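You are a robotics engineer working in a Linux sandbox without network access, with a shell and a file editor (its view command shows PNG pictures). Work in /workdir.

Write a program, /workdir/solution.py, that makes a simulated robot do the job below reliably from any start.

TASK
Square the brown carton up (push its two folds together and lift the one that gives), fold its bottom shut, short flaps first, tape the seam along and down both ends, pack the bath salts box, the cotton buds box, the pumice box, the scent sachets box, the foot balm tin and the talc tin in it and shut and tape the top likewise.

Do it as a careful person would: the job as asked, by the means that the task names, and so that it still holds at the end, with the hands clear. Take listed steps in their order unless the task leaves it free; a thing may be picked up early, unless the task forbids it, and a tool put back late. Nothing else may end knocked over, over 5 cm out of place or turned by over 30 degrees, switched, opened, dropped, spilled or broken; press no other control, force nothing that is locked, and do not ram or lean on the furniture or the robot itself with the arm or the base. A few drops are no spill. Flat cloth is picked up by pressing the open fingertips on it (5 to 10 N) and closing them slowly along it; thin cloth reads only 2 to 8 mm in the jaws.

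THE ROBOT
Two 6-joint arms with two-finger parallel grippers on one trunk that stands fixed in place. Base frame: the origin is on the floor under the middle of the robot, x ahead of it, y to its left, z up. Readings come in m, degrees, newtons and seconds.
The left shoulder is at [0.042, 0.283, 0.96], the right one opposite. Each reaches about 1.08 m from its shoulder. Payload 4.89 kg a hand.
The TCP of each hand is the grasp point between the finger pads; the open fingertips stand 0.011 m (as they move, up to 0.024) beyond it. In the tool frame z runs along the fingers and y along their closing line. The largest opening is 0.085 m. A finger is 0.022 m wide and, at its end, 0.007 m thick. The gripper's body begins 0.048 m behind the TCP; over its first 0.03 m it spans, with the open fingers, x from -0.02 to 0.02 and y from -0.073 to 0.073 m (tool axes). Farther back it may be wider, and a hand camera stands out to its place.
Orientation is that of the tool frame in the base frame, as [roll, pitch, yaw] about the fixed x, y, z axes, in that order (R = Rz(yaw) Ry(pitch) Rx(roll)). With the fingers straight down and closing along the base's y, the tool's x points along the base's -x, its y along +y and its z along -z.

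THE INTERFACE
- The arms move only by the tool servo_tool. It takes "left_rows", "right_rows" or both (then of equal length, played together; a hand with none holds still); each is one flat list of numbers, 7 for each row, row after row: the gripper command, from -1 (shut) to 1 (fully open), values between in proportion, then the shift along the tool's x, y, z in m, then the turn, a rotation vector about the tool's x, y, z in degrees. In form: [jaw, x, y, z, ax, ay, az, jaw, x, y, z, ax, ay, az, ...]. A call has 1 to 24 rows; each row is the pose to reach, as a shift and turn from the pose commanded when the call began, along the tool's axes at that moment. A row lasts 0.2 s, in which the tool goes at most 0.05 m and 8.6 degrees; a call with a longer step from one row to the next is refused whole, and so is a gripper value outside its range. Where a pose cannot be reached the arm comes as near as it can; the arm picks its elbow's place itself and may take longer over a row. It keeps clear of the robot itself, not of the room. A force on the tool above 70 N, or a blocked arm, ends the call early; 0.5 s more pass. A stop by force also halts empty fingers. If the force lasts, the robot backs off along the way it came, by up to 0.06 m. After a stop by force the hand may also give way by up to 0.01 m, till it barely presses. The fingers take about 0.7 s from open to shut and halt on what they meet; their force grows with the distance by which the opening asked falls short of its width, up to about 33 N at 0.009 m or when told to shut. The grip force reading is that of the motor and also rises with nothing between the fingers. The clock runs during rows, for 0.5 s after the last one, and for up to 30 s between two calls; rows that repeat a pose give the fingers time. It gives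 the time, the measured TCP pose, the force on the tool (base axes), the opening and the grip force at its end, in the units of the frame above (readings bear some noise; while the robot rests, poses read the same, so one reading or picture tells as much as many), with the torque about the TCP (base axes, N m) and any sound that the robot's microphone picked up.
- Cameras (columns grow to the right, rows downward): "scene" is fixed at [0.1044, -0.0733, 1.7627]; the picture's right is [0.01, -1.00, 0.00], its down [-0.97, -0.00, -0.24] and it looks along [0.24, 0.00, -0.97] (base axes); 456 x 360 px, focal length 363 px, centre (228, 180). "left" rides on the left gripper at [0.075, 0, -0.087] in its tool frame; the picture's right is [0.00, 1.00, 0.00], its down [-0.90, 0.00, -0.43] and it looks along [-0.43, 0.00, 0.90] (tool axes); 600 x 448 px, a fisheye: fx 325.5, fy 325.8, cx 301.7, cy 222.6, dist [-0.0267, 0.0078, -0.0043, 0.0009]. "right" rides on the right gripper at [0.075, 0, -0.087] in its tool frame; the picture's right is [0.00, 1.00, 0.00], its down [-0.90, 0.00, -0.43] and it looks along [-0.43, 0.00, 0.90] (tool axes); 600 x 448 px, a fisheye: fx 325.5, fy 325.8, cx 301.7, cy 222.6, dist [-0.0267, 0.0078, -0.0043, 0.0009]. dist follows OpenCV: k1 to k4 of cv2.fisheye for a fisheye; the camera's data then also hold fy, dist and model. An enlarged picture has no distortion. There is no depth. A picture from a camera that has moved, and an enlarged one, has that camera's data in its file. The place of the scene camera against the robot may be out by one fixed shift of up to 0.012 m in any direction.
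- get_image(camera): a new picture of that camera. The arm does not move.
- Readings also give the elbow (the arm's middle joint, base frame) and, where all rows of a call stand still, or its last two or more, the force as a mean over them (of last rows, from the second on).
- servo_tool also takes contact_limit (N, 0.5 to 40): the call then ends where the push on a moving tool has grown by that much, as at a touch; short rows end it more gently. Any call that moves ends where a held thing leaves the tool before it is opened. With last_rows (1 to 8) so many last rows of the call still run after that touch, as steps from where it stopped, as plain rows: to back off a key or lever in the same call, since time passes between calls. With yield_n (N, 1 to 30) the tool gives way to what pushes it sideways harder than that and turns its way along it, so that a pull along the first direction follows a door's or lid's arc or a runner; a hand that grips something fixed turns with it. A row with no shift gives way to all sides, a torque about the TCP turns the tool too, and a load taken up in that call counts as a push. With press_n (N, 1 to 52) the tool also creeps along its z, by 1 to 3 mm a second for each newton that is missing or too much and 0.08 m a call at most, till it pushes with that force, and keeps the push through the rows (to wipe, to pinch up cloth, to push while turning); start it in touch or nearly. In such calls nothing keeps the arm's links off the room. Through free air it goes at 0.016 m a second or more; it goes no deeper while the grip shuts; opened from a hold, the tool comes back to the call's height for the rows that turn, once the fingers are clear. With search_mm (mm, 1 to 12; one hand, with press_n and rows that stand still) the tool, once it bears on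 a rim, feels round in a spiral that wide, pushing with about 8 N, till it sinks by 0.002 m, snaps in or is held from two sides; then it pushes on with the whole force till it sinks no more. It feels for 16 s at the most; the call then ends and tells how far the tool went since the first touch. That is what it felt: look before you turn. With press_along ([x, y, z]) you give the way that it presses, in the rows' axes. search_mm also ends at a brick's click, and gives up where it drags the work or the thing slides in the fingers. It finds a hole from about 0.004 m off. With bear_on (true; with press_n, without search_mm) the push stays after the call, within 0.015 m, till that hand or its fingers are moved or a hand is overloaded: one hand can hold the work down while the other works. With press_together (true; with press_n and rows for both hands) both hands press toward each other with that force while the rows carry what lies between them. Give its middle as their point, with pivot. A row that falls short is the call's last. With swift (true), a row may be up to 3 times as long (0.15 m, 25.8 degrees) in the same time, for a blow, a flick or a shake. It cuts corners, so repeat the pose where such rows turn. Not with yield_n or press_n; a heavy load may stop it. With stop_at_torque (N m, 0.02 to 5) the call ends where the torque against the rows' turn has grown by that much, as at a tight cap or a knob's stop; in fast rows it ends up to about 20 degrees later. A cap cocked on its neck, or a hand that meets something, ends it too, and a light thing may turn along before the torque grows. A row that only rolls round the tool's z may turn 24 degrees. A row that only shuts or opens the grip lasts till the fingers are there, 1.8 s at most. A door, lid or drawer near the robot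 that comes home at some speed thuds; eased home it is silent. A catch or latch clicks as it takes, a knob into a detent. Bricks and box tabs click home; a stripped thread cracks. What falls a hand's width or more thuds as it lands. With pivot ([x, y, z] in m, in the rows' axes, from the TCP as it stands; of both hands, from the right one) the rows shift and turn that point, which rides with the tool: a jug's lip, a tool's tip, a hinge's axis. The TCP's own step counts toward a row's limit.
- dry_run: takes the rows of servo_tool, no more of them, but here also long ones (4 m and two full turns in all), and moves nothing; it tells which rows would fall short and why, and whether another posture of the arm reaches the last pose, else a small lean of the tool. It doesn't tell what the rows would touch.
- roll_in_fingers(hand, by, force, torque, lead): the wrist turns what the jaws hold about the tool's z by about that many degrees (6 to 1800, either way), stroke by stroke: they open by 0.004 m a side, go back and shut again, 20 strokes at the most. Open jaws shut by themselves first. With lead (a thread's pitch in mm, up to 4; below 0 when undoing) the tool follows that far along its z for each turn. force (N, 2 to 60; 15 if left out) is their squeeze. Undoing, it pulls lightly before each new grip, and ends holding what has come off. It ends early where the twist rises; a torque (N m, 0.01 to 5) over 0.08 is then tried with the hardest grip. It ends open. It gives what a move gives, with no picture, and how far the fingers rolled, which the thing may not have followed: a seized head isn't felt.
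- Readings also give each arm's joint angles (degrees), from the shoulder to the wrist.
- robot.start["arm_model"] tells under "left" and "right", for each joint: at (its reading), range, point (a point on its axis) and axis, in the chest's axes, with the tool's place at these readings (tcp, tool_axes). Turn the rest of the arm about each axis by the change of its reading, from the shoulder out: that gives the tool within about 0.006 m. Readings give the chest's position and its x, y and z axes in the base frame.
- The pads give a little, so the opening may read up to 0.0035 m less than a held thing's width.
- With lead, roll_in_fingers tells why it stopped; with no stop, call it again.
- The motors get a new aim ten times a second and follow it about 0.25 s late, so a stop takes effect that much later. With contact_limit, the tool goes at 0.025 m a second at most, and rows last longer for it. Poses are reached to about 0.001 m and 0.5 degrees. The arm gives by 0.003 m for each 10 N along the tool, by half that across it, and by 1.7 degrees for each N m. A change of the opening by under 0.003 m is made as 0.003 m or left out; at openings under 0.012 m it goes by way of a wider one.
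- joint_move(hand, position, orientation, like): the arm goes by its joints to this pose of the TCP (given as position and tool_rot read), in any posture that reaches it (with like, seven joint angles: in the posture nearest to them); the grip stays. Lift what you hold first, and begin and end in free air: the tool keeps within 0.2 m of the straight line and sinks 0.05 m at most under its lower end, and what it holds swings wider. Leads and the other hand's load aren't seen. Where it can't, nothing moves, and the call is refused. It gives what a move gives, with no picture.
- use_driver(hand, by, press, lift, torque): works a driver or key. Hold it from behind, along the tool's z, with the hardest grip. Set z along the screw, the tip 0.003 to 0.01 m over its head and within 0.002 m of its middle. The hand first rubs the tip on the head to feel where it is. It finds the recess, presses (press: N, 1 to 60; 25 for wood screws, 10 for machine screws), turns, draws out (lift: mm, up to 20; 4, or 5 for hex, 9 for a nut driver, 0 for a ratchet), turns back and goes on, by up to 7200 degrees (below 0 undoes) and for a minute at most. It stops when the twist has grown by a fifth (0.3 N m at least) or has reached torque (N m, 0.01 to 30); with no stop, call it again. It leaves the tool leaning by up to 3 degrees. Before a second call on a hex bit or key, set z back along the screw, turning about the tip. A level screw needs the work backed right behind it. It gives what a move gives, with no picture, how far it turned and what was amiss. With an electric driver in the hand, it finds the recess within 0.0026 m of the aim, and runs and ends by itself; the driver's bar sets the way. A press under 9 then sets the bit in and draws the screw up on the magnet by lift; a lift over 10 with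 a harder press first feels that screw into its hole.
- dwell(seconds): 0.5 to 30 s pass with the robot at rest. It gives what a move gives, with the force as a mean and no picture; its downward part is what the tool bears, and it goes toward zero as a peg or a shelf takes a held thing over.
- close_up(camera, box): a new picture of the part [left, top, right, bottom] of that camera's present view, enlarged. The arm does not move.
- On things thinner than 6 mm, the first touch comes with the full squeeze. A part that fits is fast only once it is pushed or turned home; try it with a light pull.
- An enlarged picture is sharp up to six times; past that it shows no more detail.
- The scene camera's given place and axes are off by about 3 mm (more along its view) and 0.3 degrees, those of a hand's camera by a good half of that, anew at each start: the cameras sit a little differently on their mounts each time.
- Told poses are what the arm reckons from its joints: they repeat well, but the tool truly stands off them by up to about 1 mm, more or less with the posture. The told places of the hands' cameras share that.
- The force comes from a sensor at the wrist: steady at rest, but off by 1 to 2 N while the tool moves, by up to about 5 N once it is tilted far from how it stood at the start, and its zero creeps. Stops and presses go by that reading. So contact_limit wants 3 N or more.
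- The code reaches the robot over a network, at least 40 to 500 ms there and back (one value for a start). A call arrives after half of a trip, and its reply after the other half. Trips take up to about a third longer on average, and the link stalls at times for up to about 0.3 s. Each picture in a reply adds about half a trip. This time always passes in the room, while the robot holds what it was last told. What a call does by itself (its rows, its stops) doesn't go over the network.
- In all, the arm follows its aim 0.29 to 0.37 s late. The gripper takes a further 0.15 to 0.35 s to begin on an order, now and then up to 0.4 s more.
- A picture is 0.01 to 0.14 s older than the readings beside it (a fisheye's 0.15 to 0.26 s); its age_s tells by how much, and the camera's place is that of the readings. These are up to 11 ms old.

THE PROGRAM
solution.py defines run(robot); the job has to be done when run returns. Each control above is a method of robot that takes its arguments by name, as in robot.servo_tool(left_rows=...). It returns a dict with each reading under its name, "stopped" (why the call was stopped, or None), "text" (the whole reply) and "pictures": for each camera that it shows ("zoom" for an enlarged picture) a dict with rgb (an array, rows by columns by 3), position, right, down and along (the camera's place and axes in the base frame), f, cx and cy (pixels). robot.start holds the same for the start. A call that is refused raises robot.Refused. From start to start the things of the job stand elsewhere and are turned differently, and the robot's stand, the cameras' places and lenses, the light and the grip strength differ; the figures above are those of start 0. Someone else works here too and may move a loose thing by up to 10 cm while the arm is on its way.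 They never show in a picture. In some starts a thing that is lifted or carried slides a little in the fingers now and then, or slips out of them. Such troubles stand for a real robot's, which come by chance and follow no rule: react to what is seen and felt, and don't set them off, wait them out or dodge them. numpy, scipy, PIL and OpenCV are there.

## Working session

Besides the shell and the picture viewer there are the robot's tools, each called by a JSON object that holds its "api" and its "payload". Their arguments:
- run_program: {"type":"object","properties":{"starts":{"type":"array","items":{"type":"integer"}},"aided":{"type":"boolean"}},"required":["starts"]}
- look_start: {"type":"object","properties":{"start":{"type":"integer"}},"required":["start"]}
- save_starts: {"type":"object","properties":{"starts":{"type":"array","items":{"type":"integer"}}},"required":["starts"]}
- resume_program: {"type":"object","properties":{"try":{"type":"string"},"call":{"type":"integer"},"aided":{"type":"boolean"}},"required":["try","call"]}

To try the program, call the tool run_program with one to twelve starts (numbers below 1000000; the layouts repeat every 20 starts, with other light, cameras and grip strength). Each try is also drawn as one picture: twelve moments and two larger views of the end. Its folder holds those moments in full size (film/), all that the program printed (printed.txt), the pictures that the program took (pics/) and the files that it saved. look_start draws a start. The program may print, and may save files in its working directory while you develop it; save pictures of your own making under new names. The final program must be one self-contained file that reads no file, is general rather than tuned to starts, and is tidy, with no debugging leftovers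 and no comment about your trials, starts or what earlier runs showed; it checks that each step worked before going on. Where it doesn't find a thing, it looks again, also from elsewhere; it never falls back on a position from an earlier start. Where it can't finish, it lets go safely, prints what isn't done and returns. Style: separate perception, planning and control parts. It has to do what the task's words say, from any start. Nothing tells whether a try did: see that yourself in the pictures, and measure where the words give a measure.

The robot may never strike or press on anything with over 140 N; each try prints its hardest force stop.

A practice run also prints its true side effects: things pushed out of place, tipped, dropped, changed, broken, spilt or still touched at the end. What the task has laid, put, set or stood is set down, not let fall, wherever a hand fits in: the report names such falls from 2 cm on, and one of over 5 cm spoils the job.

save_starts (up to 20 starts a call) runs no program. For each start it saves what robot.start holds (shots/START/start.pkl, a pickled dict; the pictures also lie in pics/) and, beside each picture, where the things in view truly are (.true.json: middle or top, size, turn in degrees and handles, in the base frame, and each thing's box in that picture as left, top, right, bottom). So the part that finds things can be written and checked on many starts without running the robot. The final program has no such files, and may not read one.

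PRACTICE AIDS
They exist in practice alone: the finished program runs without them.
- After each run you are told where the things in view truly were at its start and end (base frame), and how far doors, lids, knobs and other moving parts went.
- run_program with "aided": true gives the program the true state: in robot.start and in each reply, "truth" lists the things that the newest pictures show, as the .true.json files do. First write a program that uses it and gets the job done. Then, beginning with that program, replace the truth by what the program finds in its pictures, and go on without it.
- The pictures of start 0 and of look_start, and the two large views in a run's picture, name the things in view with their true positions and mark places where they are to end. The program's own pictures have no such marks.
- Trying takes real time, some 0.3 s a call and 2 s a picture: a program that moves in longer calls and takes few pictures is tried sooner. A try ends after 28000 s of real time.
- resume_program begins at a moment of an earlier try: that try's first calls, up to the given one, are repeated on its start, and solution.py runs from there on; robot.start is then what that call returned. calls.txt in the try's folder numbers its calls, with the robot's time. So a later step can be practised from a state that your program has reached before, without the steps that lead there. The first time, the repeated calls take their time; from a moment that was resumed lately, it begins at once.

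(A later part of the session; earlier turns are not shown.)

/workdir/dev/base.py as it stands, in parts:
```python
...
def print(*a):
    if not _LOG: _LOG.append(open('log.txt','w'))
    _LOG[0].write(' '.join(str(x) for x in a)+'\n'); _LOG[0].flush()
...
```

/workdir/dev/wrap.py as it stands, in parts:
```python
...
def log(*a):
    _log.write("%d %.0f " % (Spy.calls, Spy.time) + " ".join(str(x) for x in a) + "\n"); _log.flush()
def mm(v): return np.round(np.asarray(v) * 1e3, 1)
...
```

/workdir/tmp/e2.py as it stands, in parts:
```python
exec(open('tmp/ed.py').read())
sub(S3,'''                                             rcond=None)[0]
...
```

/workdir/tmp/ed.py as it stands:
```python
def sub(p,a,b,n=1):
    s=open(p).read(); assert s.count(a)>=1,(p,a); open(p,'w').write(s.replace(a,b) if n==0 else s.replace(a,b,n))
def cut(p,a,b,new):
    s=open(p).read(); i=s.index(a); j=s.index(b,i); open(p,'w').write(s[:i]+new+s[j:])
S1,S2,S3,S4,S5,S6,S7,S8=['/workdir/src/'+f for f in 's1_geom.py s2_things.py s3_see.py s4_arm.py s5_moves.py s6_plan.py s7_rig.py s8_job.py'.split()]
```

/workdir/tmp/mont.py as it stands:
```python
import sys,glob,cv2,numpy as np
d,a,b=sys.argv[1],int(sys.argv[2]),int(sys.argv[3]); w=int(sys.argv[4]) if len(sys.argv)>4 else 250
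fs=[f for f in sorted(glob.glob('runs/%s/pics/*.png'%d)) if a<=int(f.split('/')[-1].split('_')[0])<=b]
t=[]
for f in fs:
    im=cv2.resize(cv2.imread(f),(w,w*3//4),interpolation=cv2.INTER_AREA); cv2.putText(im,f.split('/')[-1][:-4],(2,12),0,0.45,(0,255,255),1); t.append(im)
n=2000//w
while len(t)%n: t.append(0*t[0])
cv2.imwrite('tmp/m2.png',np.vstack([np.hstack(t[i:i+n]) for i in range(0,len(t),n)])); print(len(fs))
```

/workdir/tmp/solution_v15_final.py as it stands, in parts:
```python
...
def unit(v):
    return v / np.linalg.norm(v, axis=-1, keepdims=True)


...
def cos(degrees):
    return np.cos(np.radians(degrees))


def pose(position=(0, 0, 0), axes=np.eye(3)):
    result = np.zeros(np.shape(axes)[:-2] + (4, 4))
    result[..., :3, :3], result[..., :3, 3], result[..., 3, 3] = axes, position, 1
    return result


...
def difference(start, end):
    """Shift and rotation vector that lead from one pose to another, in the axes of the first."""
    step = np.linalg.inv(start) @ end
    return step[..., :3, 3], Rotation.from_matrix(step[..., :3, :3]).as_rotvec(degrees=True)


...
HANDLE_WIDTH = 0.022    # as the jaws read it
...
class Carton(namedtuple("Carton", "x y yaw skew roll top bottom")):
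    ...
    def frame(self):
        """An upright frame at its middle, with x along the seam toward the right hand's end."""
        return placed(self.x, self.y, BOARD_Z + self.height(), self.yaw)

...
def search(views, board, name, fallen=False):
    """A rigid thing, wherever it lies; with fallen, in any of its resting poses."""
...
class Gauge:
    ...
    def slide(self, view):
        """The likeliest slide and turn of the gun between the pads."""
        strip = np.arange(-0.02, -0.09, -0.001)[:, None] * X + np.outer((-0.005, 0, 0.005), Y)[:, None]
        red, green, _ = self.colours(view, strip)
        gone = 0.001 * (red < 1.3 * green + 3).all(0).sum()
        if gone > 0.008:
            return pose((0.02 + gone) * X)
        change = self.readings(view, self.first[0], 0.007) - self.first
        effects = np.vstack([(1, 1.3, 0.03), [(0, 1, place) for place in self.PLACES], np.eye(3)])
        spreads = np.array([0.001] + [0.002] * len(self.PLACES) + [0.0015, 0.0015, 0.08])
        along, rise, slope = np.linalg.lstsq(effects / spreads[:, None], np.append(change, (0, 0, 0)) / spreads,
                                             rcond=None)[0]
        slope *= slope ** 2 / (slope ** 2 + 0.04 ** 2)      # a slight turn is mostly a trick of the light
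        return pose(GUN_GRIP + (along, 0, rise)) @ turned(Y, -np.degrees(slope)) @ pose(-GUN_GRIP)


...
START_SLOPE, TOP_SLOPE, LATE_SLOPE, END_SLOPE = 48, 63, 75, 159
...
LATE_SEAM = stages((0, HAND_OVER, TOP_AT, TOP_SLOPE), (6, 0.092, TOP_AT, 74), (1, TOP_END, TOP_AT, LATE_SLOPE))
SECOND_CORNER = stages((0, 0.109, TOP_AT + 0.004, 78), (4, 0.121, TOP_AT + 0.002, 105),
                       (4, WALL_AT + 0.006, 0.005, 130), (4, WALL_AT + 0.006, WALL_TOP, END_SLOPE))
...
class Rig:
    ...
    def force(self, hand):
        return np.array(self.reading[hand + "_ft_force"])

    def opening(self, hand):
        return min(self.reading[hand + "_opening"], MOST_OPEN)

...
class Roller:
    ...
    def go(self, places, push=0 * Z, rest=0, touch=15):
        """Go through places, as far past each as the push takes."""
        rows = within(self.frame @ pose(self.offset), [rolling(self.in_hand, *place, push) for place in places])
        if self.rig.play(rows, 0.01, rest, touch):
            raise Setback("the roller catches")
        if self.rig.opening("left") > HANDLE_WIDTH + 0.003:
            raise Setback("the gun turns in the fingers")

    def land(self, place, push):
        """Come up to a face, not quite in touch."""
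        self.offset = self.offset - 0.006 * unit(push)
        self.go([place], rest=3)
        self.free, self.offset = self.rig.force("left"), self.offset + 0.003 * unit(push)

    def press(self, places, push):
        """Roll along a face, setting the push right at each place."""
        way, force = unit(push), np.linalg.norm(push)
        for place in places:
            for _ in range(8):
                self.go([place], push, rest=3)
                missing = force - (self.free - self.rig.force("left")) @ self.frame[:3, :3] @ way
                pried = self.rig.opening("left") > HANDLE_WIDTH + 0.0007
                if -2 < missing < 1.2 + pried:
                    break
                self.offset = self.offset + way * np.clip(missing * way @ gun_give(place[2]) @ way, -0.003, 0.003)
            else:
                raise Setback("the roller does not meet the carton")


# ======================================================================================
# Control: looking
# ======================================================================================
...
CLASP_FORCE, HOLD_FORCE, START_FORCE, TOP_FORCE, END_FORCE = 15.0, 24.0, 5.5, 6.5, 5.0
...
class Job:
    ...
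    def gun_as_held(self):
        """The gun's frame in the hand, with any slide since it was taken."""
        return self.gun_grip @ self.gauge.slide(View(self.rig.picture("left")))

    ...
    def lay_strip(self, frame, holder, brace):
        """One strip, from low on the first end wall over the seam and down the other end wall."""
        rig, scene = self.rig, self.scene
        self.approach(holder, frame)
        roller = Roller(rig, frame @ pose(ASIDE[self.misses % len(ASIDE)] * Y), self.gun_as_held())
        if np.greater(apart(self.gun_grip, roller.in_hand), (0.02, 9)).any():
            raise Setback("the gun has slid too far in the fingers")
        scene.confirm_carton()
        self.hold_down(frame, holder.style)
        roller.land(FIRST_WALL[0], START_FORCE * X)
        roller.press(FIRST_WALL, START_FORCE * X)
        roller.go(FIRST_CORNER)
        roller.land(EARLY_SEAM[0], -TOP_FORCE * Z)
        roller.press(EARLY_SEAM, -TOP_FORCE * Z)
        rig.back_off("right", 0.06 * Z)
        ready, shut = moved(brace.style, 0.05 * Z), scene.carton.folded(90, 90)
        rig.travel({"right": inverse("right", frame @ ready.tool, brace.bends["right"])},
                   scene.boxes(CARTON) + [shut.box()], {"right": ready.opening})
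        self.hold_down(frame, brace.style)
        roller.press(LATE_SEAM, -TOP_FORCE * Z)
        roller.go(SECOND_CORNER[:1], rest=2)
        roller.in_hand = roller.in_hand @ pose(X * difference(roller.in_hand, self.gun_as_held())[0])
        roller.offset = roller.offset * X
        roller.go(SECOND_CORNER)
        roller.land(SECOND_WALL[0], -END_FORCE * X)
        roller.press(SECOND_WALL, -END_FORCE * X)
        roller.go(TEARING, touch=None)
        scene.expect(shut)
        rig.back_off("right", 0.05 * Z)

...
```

```bash
cd /workdir && python3 - <<'E'
# per strip: number of presses and force steps at each landing
import glob,re,numpy as np
for d in sorted(glob.glob('runs/05[5-9]*')+glob.glob('runs/06[02]*')):
    try: L=open(d+'/log.txt').read().split('\n')
    except OSError: continue
    out=[]
    for i,l in enumerate(L):
        if 'land/go' in l:
            def P(l):
                m=re.search(r'z(\d+) e(\S+) F\[([^]]*)\]',l); return int(m[1]),np.array(m[3].split(),float)
            z0,f0=P(l); s=[]
            for k in L[i+1:i+4]:
                if 'press/go' not in k: break
                z,f=P(k); s.append('%.1f'%np.linalg.norm(f-f0))
            out.append('/'.join(s))
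    if out: print(d[5:],' '.join('%-12s'%o+('|' if i%3==2 else '') for i,o in enumerate(out))[:170])
E
```

```text
055_start54 2.4/5.8/5.5  3.5/7.3/7.1  6.6/5.0/5.2 | 3.7/5.7      0.8/5.5/5.0  5.2/4.1     |
055_start62 1.7/5.2/3.6  4.2/7.0/6.7  4.7/4.4/3.8 | 2.3/5.3      3.3/6.8/6.6  2.7/5.6/5.8 |
055_start63 6.2/3.5/5.8  7.2/6.7/7.7  4.7/4.7/4.6 | 5.9/5.0      3.9/6.2/4.8  7.7/5.1/6.1 |
055_start65 6.2/5.1/3.5  5.9/5.8/3.6  4.4/3.0/5.4 | 2.9/5.3      2.5/6.0/6.3  0.9/3.8/4.9 |
055_start67 1.5/4.1/6.2  0.8/5.8/5.7  0.5/0.1/4.6 | 1.5/4.7      0.7/3.1/7.6  0.4/4.1/3.7 |
055_start68 7.9/4.8/4.2  6.8/7.2/6.8  6.6/5.2/5.1 | 5.3/3.8/5.5  5.1/6.8/6.6  6.9/5.2     |
055_start69 4.9/3.8/6.7  7.2/6.7/5.7  6.3/5.0/5.1 | 5.3/3.8/5.9  4.2/6.3/4.4  7.6/3.8/5.2 |
055_start70 2.1/4.8/3.1  6.5/3.8/7.6  3.5/5.2/4.5 | 6.2/4.5      2.6/5.5/3.9  6.5/5.5     |
055_start71 6.1/4.4/6.0  8.0/8.3/8.6  6.8/5.9/6.2 | 4.2/5.4/3.3  5.7/6.7/5.7  7.0/4.6     |
055_start72 3.1/5.2/3.9  6.5/4.8/7.1  3.4/5.9/5.8 | 1.8/4.7      4.3/6.5/5.3  3.3/5.2/5.5 |
055_start73 4.5/3.1/5.9  6.6/5.4/6.4  7.8/4.2/4.6 | 6.2/5.4      5.9/3.9/7.8  7.5/5.8/6.0 |
056_start107 4.0/5.7/4.6  7.1/6.2/6.8  3.4/3.4/3.9 | 7.4/6.1      5.9/4.2/6.0  6.3/6.7/6.2 | 4.7/5.1     
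056_start60 5.2/4.1/4.9  7.2/5.8/5.3  5.9/4.6/4.0 | 4.6/3.9/5.9  5.2/6.8/6.0  7.5/4.4/4.2 |
056_start63 3.8/5.4/4.0  6.9/7.2/4.9  5.5/6.0/4.9 | 5.6/4.4/6.3  4.2/5.8/6.1  8.5/4.2/4.3 |
056_start74 4.3/4.0/5.5  7.1/7.5/8.0  5.2/3.9/4.7 | 5.8/4.6/5.6  5.9/4.5/7.0  7.6/4.8/5.1 |
056_start75 1.4/3.5/6.2  5.9/5.9/3.9  2.5/4.9/6.0 | 2.4/6.2/3.9  4.9/6.2/4.9  0.7/5.3/3.9 | 1.4/3.8/5.6  2.5/5.8/4.0  0.5/4.4/3.2 |
056_start76 1.0/4.4/2.8  6.6/3.8/8.3  2.9/4.6/5.0 | 4.9          2.7/5.6/4.1  5.9/5.3     |
056_start77 5.4/3.4/6.7  8.6/6.7/5.2  6.1/6.5/6.2 | 5.0/3.0/5.6  7.9/8.0/7.0  5.9/6.3     |
056_start78 2.3/5.6/4.1  6.9/7.1/5.6  5.8/6.8/6.1 | 5.4/4.9      6.9/4.7/7.6  6.9/6.4     |
056_start79 2.8/5.3/5.4  7.1/6.9/7.3  5.4/5.0/4.0 | 4.0/5.2/3.3  3.9/7.0/6.4  7.3/4.0/5.0 |
056_start80 3.2/6.0/4.2  5.6/5.1/6.7  5.4/5.1/4.8 | 1.7/4.7      4.6/4.7/7.3  8.3/5.4/4.3 |
056_start81 3.8/5.0/4.0  7.0/6.5/6.4  3.1/1.9/3.3 | 3.7/4.9/4.0  7.2/7.1/7.4  4.5/3.9     |
056_start87 4.6/3.7/6.9  7.3/7.3/7.6  4.3/4.6/3.5 |
059_start82 2.8/6.1/4.3  8.4/8.1/7.7  4.3/1.6/4.7 | 3.2/5.7/4.3  5.6/6.2/5.9  6.4/6.7     |
059_start86 2.6/5.8/3.8  4.6/6.4/5.5  5.6/5.1/4.7 | 5.5          1.3/5.7/4.5  6.4/7.0     |
059_start90 2.9/6.0/4.5  8.3/7.2/6.8  2.3/5.0/4.4 | 5.9/4.3/4.3  7.1/6.6/6.7  7.8/3.0/6.1 | 7.5/5.5      6.8/6.6/6.2  6.3/5.8/5.3 | 6.9/5.4      7.1/7.0/6.7  6.4/6.1/6.1 | 8.1/4.2/5.
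059_start91 4.0/4.7/4.0  6.7/6.1/4.1  5.4/5.1/5.1 | 5.2/3.2/5.6  5.7/4.2/6.9  7.6/4.2/3.5 |
060_start10 4.1/5.7/4.8  7.0/4.6/7.9  6.2/6.2/5.3 | 5.5/4.2/6.0  5.5/4.6/6.6  6.3/4.3     |
060_start75 3.0/5.2/4.7  1.8/6.4/4.7  5.2/4.1/5.4 | 1.0/3.9/5.3  1.1/3.1/6.5  0.5/0.5/5.3 |
060_start90 3.1/6.0/4.4  8.4/8.1/7.2  6.2/5.9/5.2 | 4.3/3.6/5.2  7.0/7.0/6.6  7.6/4.7/4.5 |
062_start102 4.2/6.8/5.2  9.1/6.4/6.3  5.7/4.8/3.9 | 5.7/4.3/4.3  6.8/6.7/8.1  5.8/4.2     |
062_start96 3.8/4.9/4.0  5.8/5.6/6.1  4.3/2.6/4.7 | 5.2/4.3/5.9  6.6/6.2/4.8  7.4/4.8/4.2 |
062_start98 5.1/3.7/6.3  6.9/7.4/5.0  5.8/5.9/4.6 | 2.4/4.6/3.3  5.2/5.9/5.0  7.3/4.0/4.3 |
```

```bash
cd /workdir && cat > tmp/e.py <<'E'
exec(open('tmp/ed.py').read())
cut(S7,'    def land(self, place, push):','    def press(self, places, push):','''    def land(self, place, push):
        """Come up to a face, and draw back from it till the wrist's reading no longer changes."""
        way = unit(push)
        self.offset = self.offset - 0.006 * way
        self.go([place], rest=3)
        for _ in range(5):
            nearer, self.offset = self.rig.force("left"), self.offset - 0.003 * way
            self.go([place], rest=3)
            self.free = self.rig.force("left")
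            if (self.free - nearer) @ self.frame[:3, :3] @ way < 0.8 and not self.pried():
                break
        self.offset = self.offset + 0.006 * way

    def pried(self, by=0.0007):
        return self.rig.opening("left") > HANDLE_WIDTH + by

    def refit(self):
        """On the seam, whose height is known: take what is felt beyond that for a slide of the gun in the fingers."""
        slide = self.offset[2] - np.clip(self.offset[2], 0, 0.004)
        self.in_hand = self.in_hand @ pose(slide * X)
        self.offset = self.offset + slide * (cos(START_SLOPE) * X - Z)

''')
sub(S7,'''        if self.rig.opening("left") > HANDLE_WIDTH + 0.003:
''','''        if self.pried(0.003):
''')
sub(S7,'''                pried = self.rig.opening("left") > HANDLE_WIDTH + 0.0007
                if -2 < missing < 1.2 + pried:
''','''                if -2 < missing < 1.2 + self.pried():
''')
sub(S8,'''        roller.press(LATE_SEAM, -TOP_FORCE * Z)
        roller.go(SECOND_CORNER[:1], rest=2)
        roller.in_hand = roller.in_hand @ pose(X * difference(roller.in_hand, self.gun_as_held())[0])
''','''        roller.press(LATE_SEAM[:-1], -TOP_FORCE * Z)
        roller.refit()
        roller.press(LATE_SEAM[-1:], -TOP_FORCE * Z)
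''')
sub(S3,'''        spreads = np.array([0.001] + [0.002] * len(self.PLACES) + [0.0015, 0.0015, 0.08])
''','''        spreads = np.array([0.001] + [0.002] * len(self.PLACES) + [max(0.0015, abs(change[0]) - 0.003), 0.0015, 0.08])
''')
E
python3 tmp/e.py && cat >> dev/wrap.py <<'E'
def _spy_roller(name):
    inner = getattr(Roller, name)
    def _w(self, *a):
        try: return inner(self, *a)
        finally: log("  ROLLER", name, "offset", mm(self.offset))
    setattr(Roller, name, _w)
for _n in ("land", "press", "refit"): _spy_roller(_n)
E
cat > tmp/tl.py <<'E'
import sys
L=[l.split() for l in open('runs/%s/calls.txt'%sys.argv[1]) if l[0].isdigit()]
prev=0;out=[]
for l in L:
    n,t,k=int(l[0]),float(l[1]),l[3]
    if int(sys.argv[2])<=n<=int(sys.argv[3]): out.append('%d*'%n if k=='get_image' else '%d:%.1f'%(n,t-prev))
    prev=t
print(' '.join(out))
E
python3 tmp/tl.py 061_start96 125 241; python3 tmp/mont.py 061_start96 178 290 200
```

```text
125:1.7 126:2.8 127:2.7 128:2.7 129:2.8 130:2.7 131:2.2 132:1.8 133:1.7 134:2.1 135* 136:8.8 137:5.5 138:1.8 139:1.8 140:2.4 141:2.3 142:1.7 143:5.8 144:2.7 145* 146:2.6 147:2.8 148:1.7 149:2.5 150* 151* 152:5.3 153* 154* 155:5.3 156:1.5 157* 158* 159:4.8 160* 161:3.3 162* 163:6.1 164* 165* 166:4.0 167* 168* 169:7.9 170* 171:5.2 172:2.7 173* 174:6.7 175* 176* 177:3.4 178* 179* 180:7.8 181* 182:4.4 183* 184:8.8 185* 186:4.4 187* 188* 189:4.3 190* 191* 192:5.4 193* 194* 195:6.2 196:1.9 197* 198:3.4 199* 200:6.5 201* 202* 203:3.4 204* 205* 206:7.1 207* 208:5.3 209:1.5 210* 211:7.3 212:2.3 213* 214* 215:4.1 216* 217* 218:7.5 219* 220:3.6 221* 222:6.6 223* 224* 225:3.9 226* 227* 228:4.6 229* 230* 231:5.5 232* 233:3.8 234* 235:8.4 236:2.4 237:4.9 238* 239:2.9 240:5.0 241:1.9
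51
```

View /workdir/tmp/m2.png

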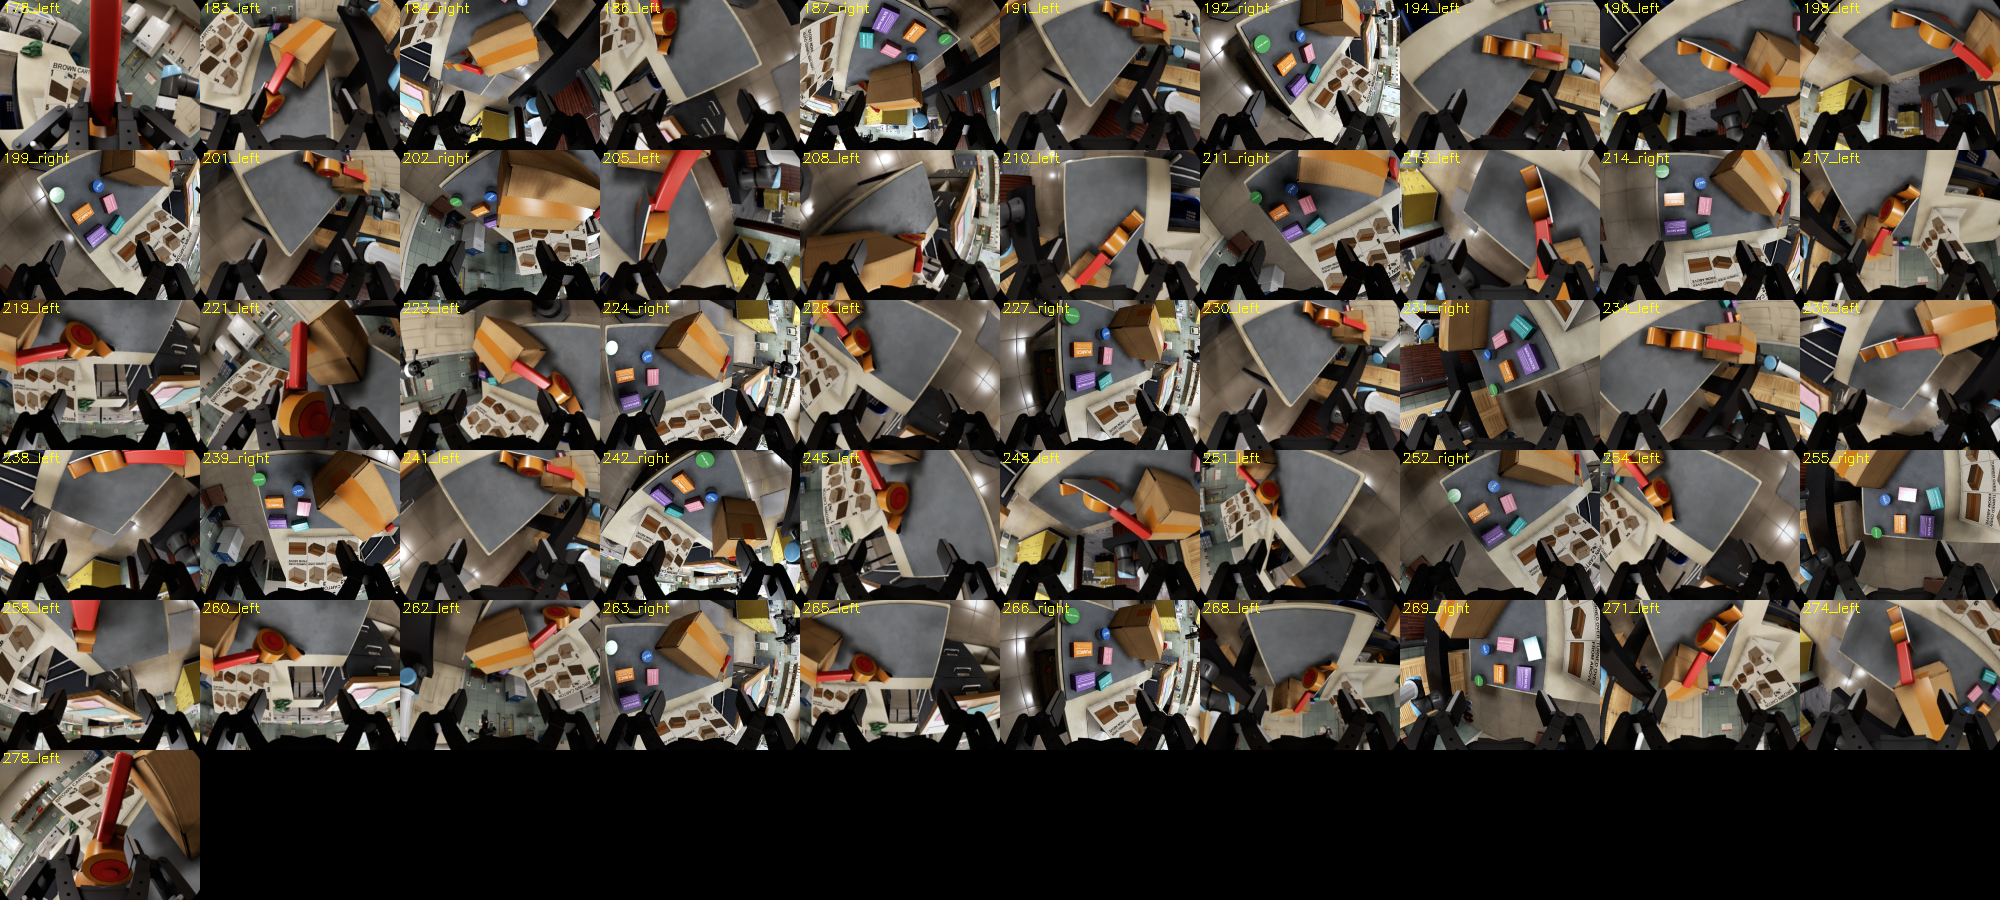

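```bash
cd /workdir; ls; ls src tmp | head -100; wc -l src/*.py; cat build.py
```

```text
__pycache__
build.py
dev
fk.sh
last.sh
lg.sh
mk.sh
pics
runs
shots
solution.py
src
start0
tmp
tools_montage.py
src:
s1_geom.py
s2_things.py
s3_see.py
s4_arm.py
s5_moves.py
s6_plan.py
s7_rig.py
s8_job.py

tmp:
P.py
a.py
a1.py
all1.txt
b86.py
bf.json
bg.py
blind.py
c1.txt
c2.txt
c3.py
cast.pkl
cast.py
cast2.py
cc.py
col.py
d1.py
d102.py
d2.py
d3.py
d4.py
dm.py
e.py
e1.py
e2.py
e45.py
e46.py
e50.py
e51.py
ed.py
ends.py
ends2.py
eq.py
ex2.py
ex3.py
ex4.py
ex5.py
ex6.py
explore.py
f1.txt
f2.txt
fake.py
fd.py
fg.py
fg2.py
fg3.py
g1.py
g3.py
g4.py
gdata.pkl
gdata.py
gg.pkl
gg.py
gg.txt
gg2.py
gg3.py
gg4.py
gg5.py
gg6.py
gs.py
gt.py
h1.py
h7.py
h7b.py
h7c.py
h7d.py
lat.py
layouts.json
lf.py
lib.py
m.png
m1.png
m2.png
m3.png
mg.py
mont.py
mu.py
mu2.py
o1.txt
o2.txt
pin.py
pin2.py
pin3.py
pt.py
pt1.py
r1.py
r2.py
r3.py
r91.py
    96 src/s1_geom.py
   154 src/s2_things.py
   325 src/s3_see.py
   170 src/s4_arm.py
   399 src/s5_moves.py
   293 src/s6_plan.py
   203 src/s7_rig.py
   729 src/s8_job.py
  2369 total
#!/usr/bin/env python3
"""build.py final | build.py [from=RUN:STEP,RUN:STEP] [last=N] [halt=0/1] [extra=file]"""
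import sys,glob,base64,pickle,py_compile
src=''.join(open(f).read() for f in sorted(glob.glob('src/s[1-8]_*.py')))
if sys.argv[1:]!=['final']:
    a=dict(x.split('=') for x in sys.argv[1:]); states=[(0,0,None)]
    for f in a['from'].split(',') if 'from' in a else []:
        run,first=f.split(':'); d,=glob.glob('runs/%03d_*'%int(run)) if '_' not in run else ['runs/'+run]
        raw=open(f'{d}/state{first}.pkl','rb').read(); call=pickle.loads(raw)[-1]
        t=[float(l.split()[1]) for l in open(d+'/calls.txt') if l.split()[0]==str(call)][0]
        states.append((t,int(first),base64.b64encode(raw).decode())); print('resume',d,'call',call)
    src+='\nLAST, HALT, STATES = %s, %s, %r\n'%(a.get('last',99),a.get('halt',0),states)+open('dev/wrap.py').read()
    if 'extra' in a: src+=open(a['extra']).read()
open('solution.py','w').write(src); py_compile.compile('solution.py')
```

```bash
cd /workdir; cat src/s7_rig.py
```

```text
# ======================================================================================
# Control: the robot
# ======================================================================================

ROW_SHIFT, ROW_TURN, ROWS_A_CALL = 0.04, 8.0, 24


class Rig:
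    """The robot's controls in terms of keys, with its latest readings."""

    def __init__(self, robot):
        self.robot, self.reading = robot, robot.start
        self.loads, self.on_edge = dict.fromkeys(HANDS), False
        self.aim = {hand: Key(self.tool(hand), self.opening(hand)) for hand in HANDS}

    def tool(self, hand):
        axes = Rotation.from_euler("xyz", self.reading[hand + "_tool_rot"], degrees=True).as_matrix()
        return pose(self.reading[hand + "_position"], axes)

    def joints(self, hand):
        return np.delete(self.reading[hand + "_joint angles"], 2)

    def force(self, hand):
        return np.array(self.reading[hand + "_ft_force"])

    def opening(self, hand):
        return min(self.reading[hand + "_opening"], MOST_OPEN)

    def holds(self, hand):
        return self.reading[hand + "_grasp_force"] > 6 and self.opening(hand) > 0.012

    def arm(self, hand):
        return Arm(hand, self.joints(hand)[None], self.opening(hand), self.loads[hand])

    def free_share(self, hand, shift):
        """How much of a shift a hand can make before its arm comes too near to the other."""
        shares = np.linspace(0, 1, 11)
        tools = np.array([pose(share * shift) for share in shares]) @ self.tool(hand)
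        joints = inverse(hand, tools, np.sign(self.joints(hand)[4]))
        gaps = Arm(hand, joints, self.opening(hand), self.loads[hand]).gap(self.arm(OTHER[hand]))
        return shares[np.argmin(np.append(gaps >= min(gaps[0], 0) - 0.002, False)) - 1]

    def settle(self, *hands):
        """Take the poses as read for the commanded ones."""
        for hand in hands:
            self.aim[hand] = Key(self.tool(hand), self.aim[hand].opening)

    def send(self, rows, **limits):
        """One call. Gives why it ended early, if so."""
        def numbers(start, key):
            return [2 * key.opening / MOST_OPEN - 1, *np.concatenate(difference(start.tool, key.tool))]

        lists = {hand + "_rows": [float(value) for row in rows for value in numbers(self.aim[hand], row[hand])]
                 for hand in rows[0]}
        self.reading = self.robot.servo_tool(**lists, **limits)
        self.aim.update(rows[-1])
        stop = self.reading["stopped"] or ("out of reach" if "hand out of reach" in self.reading["text"] else None)
        if stop:
            self.settle(*HANDS)
        return stop

    def paced(self, rows, step, rest):
        """Fill in rows so that none is longer than step, and add some at rest."""
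        state = {hand: self.aim[hand] for hand in HANDS if any(hand in row for row in rows)}
        filled = []
        for row in rows:
            row = {**state, **row}
            count = max(max(np.divide(apart(state[hand].tool, row[hand].tool), (step, ROW_TURN))) for hand in row)
            filled += [{hand: Key(blend(state[hand].tool, row[hand].tool, share), row[hand].opening) for hand in row}
                       for share in np.linspace(0, 1, int(count) + 2)[1:]]
            state = row
        return filled + [state] * rest

    def play(self, rows, step=ROW_SHIFT, rest=0, touch=None):
        """Go through rows. With touch, end where the hands meet that force, and tell if they did."""
        limits = {"contact_limit": touch} if touch else {}
        waiting = self.paced(rows, step, rest)
        while waiting:
            sent, waiting = waiting[:ROWS_A_CALL], waiting[ROWS_A_CALL:]
            stop = self.send(sent, **limits)
            if not stop:
                continue
            lost = re.search(r"row (\d+) \((\w+) hand\): the held thing left", stop)
            if lost and self.loads[lost[2]] is None:        # a hand that only pressed on something left it
                waiting = self.paced(sent[int(lost[1]) - 1:] + waiting, step, 0)
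            elif touch and "changed" in stop:
                return True
            else:
                raise (OutOfReach if "out of reach" in self.reading["text"] else Setback)(stop)
        return False

    def grip(self, hand, opening):
        self.play([{hand: moved(self.aim[hand], opening=opening)}], rest=3)

    def bear(self, hand, force):
        """Press down with a hand and leave it pressing; force is as the wrist reads it."""
        along = (self.aim[hand].tool[:3, :3].T @ -Z).tolist()
        self.send([{hand: self.aim[hand]}] * 12, press_n=float(force), press_along=along, bear_on=True)
        self.settle(hand)

    def back_off(self, hand, shift):
        """Take a hand out of touch; empty fingers open a little as they go."""
        self.settle(hand)
        opening = min(self.aim[hand].opening + 0.005 * (self.loads[hand] is None), MOST_OPEN)
        loose = moved(self.aim[hand], opening=opening)
        self.play([{hand: loose}] * 2 + [{hand: moved(loose, shift)}], step=0.02, rest=2)
        self.settle(hand)

    def travel(self, goals, boxes, openings=None, board=None):
        """Go through free air to joint angles; a hand that holds something keeps its grip."""
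        openings = {hand: key.opening if self.loads[hand] is not None else (openings or {}).get(hand, key.opening)
                    for hand, key in self.aim.items()}
        widths = {hand: max(openings[hand], self.opening(hand)) for hand in HANDS}
        for _ in range(5):
            start = np.array([self.joints(hand) for hand in HANDS])
            goal = np.array([goals.get(hand, self.joints(hand)) for hand in HANDS])
            path = Router(start, goal, widths, self.loads, self.on_edge, boxes, board).route()
            if self.follow(path, {hand: openings[hand] for hand in goals}):
                return self.settle(*goals)
        raise Setback("the arms do not follow their route")

    def follow(self, path, openings):
        """Run along a path of postures; tell whether the joints kept to it."""
        tools = {hand: forward(hand, path[:, HANDS.index(hand)])[0] for hand in openings}
        marks = [0]
        for index in range(1, len(path)):
            beyond = min(index + 1, len(path) - 1)
            lengths = [np.divide(apart(way[marks[-1]], way[beyond]), (ROW_SHIFT, ROW_TURN)).max()
                       for way in tools.values()]
            if index == beyond or max(lengths + [span(path[marks[-1]], path[beyond]).max() / 0.08]) > 1:
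                marks.append(index)
        # A wrist may miss its way through the straight posture, so a call ends soon after that.
        crossed = 3 + np.flatnonzero(np.diff(np.sign(path[marks, :, 4]), axis=0).any(-1))
        for part in (leg[first:first + ROWS_A_CALL - 4] for leg in np.split(marks[1:], crossed)
                     for first in range(0, len(leg), ROWS_A_CALL - 4)):
            rows = [{hand: Key(tools[hand][index], openings[hand]) for hand in tools} for index in part]
            try:
                self.play(rows, step=1.2 * ROW_SHIFT, rest=2 * (part[-1] == marks[-1]))
            except OutOfReach:
                return False
            if span(path[part[-1]], [self.joints(hand) for hand in HANDS]).max() > 0.09:
                return False
        return True

    def picture(self, camera):
        return self.robot.get_image(camera=camera)["pictures"][camera]

    def view(self, camera):
        return View(self.picture(camera), np.concatenate([self.arm(hand).balls[0] for hand in HANDS]))


class Roller:
    """Guides the roller of the held gun by feel. Places are given as along, height and slope in a stroke's frame."""

    def __init__(self, rig, frame, in_hand):
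        self.rig, self.frame, self.in_hand = rig, frame, in_hand
        self.offset = 0 * Z     # how far the faces lie from where they were thought to be
        self.free = None        # what the wrist reads just off the face

    def go(self, places, push=0 * Z, rest=0, touch=15):
        """Go through places, as far past each as the push takes."""
        rows = within(self.frame @ pose(self.offset), [rolling(self.in_hand, *place, push) for place in places])
        if self.rig.play(rows, 0.01, rest, touch):
            raise Setback("the roller catches")
        if self.pried(0.003):
            raise Setback("the gun turns in the fingers")

    def land(self, place, push):
        """Come up to a face, and draw back from it till the wrist's reading no longer changes."""
        way = unit(push)
        self.offset = self.offset - 0.006 * way
        self.go([place], rest=3)
        for _ in range(5):
            nearer, self.offset = self.rig.force("left"), self.offset - 0.003 * way
            self.go([place], rest=3)
            self.free = self.rig.force("left")
            if (self.free - nearer) @ self.frame[:3, :3] @ way < 0.8 and not self.pried():
                break
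        self.offset = self.offset + 0.006 * way

    def pried(self, by=0.0007):
        return self.rig.opening("left") > HANDLE_WIDTH + by

    def refit(self):
        """On the seam, whose height is known: take what is felt beyond that for a slide of the gun in the fingers."""
        slide = self.offset[2] - np.clip(self.offset[2], 0, 0.004)
        self.in_hand = self.in_hand @ pose(slide * X)
        self.offset = self.offset + slide * (cos(START_SLOPE) * X - Z)

    def press(self, places, push):
        """Roll along a face, setting the push right at each place."""
        way, force = unit(push), np.linalg.norm(push)
        for place in places:
            for _ in range(8):
                self.go([place], push, rest=3)
                missing = force - (self.free - self.rig.force("left")) @ self.frame[:3, :3] @ way
                if -2 < missing < 1.2 + self.pried():
                    break
                self.offset = self.offset + way * np.clip(missing * way @ gun_give(place[2]) @ way, -0.003, 0.003)
            else:
                raise Setback("the roller does not meet the carton")
```

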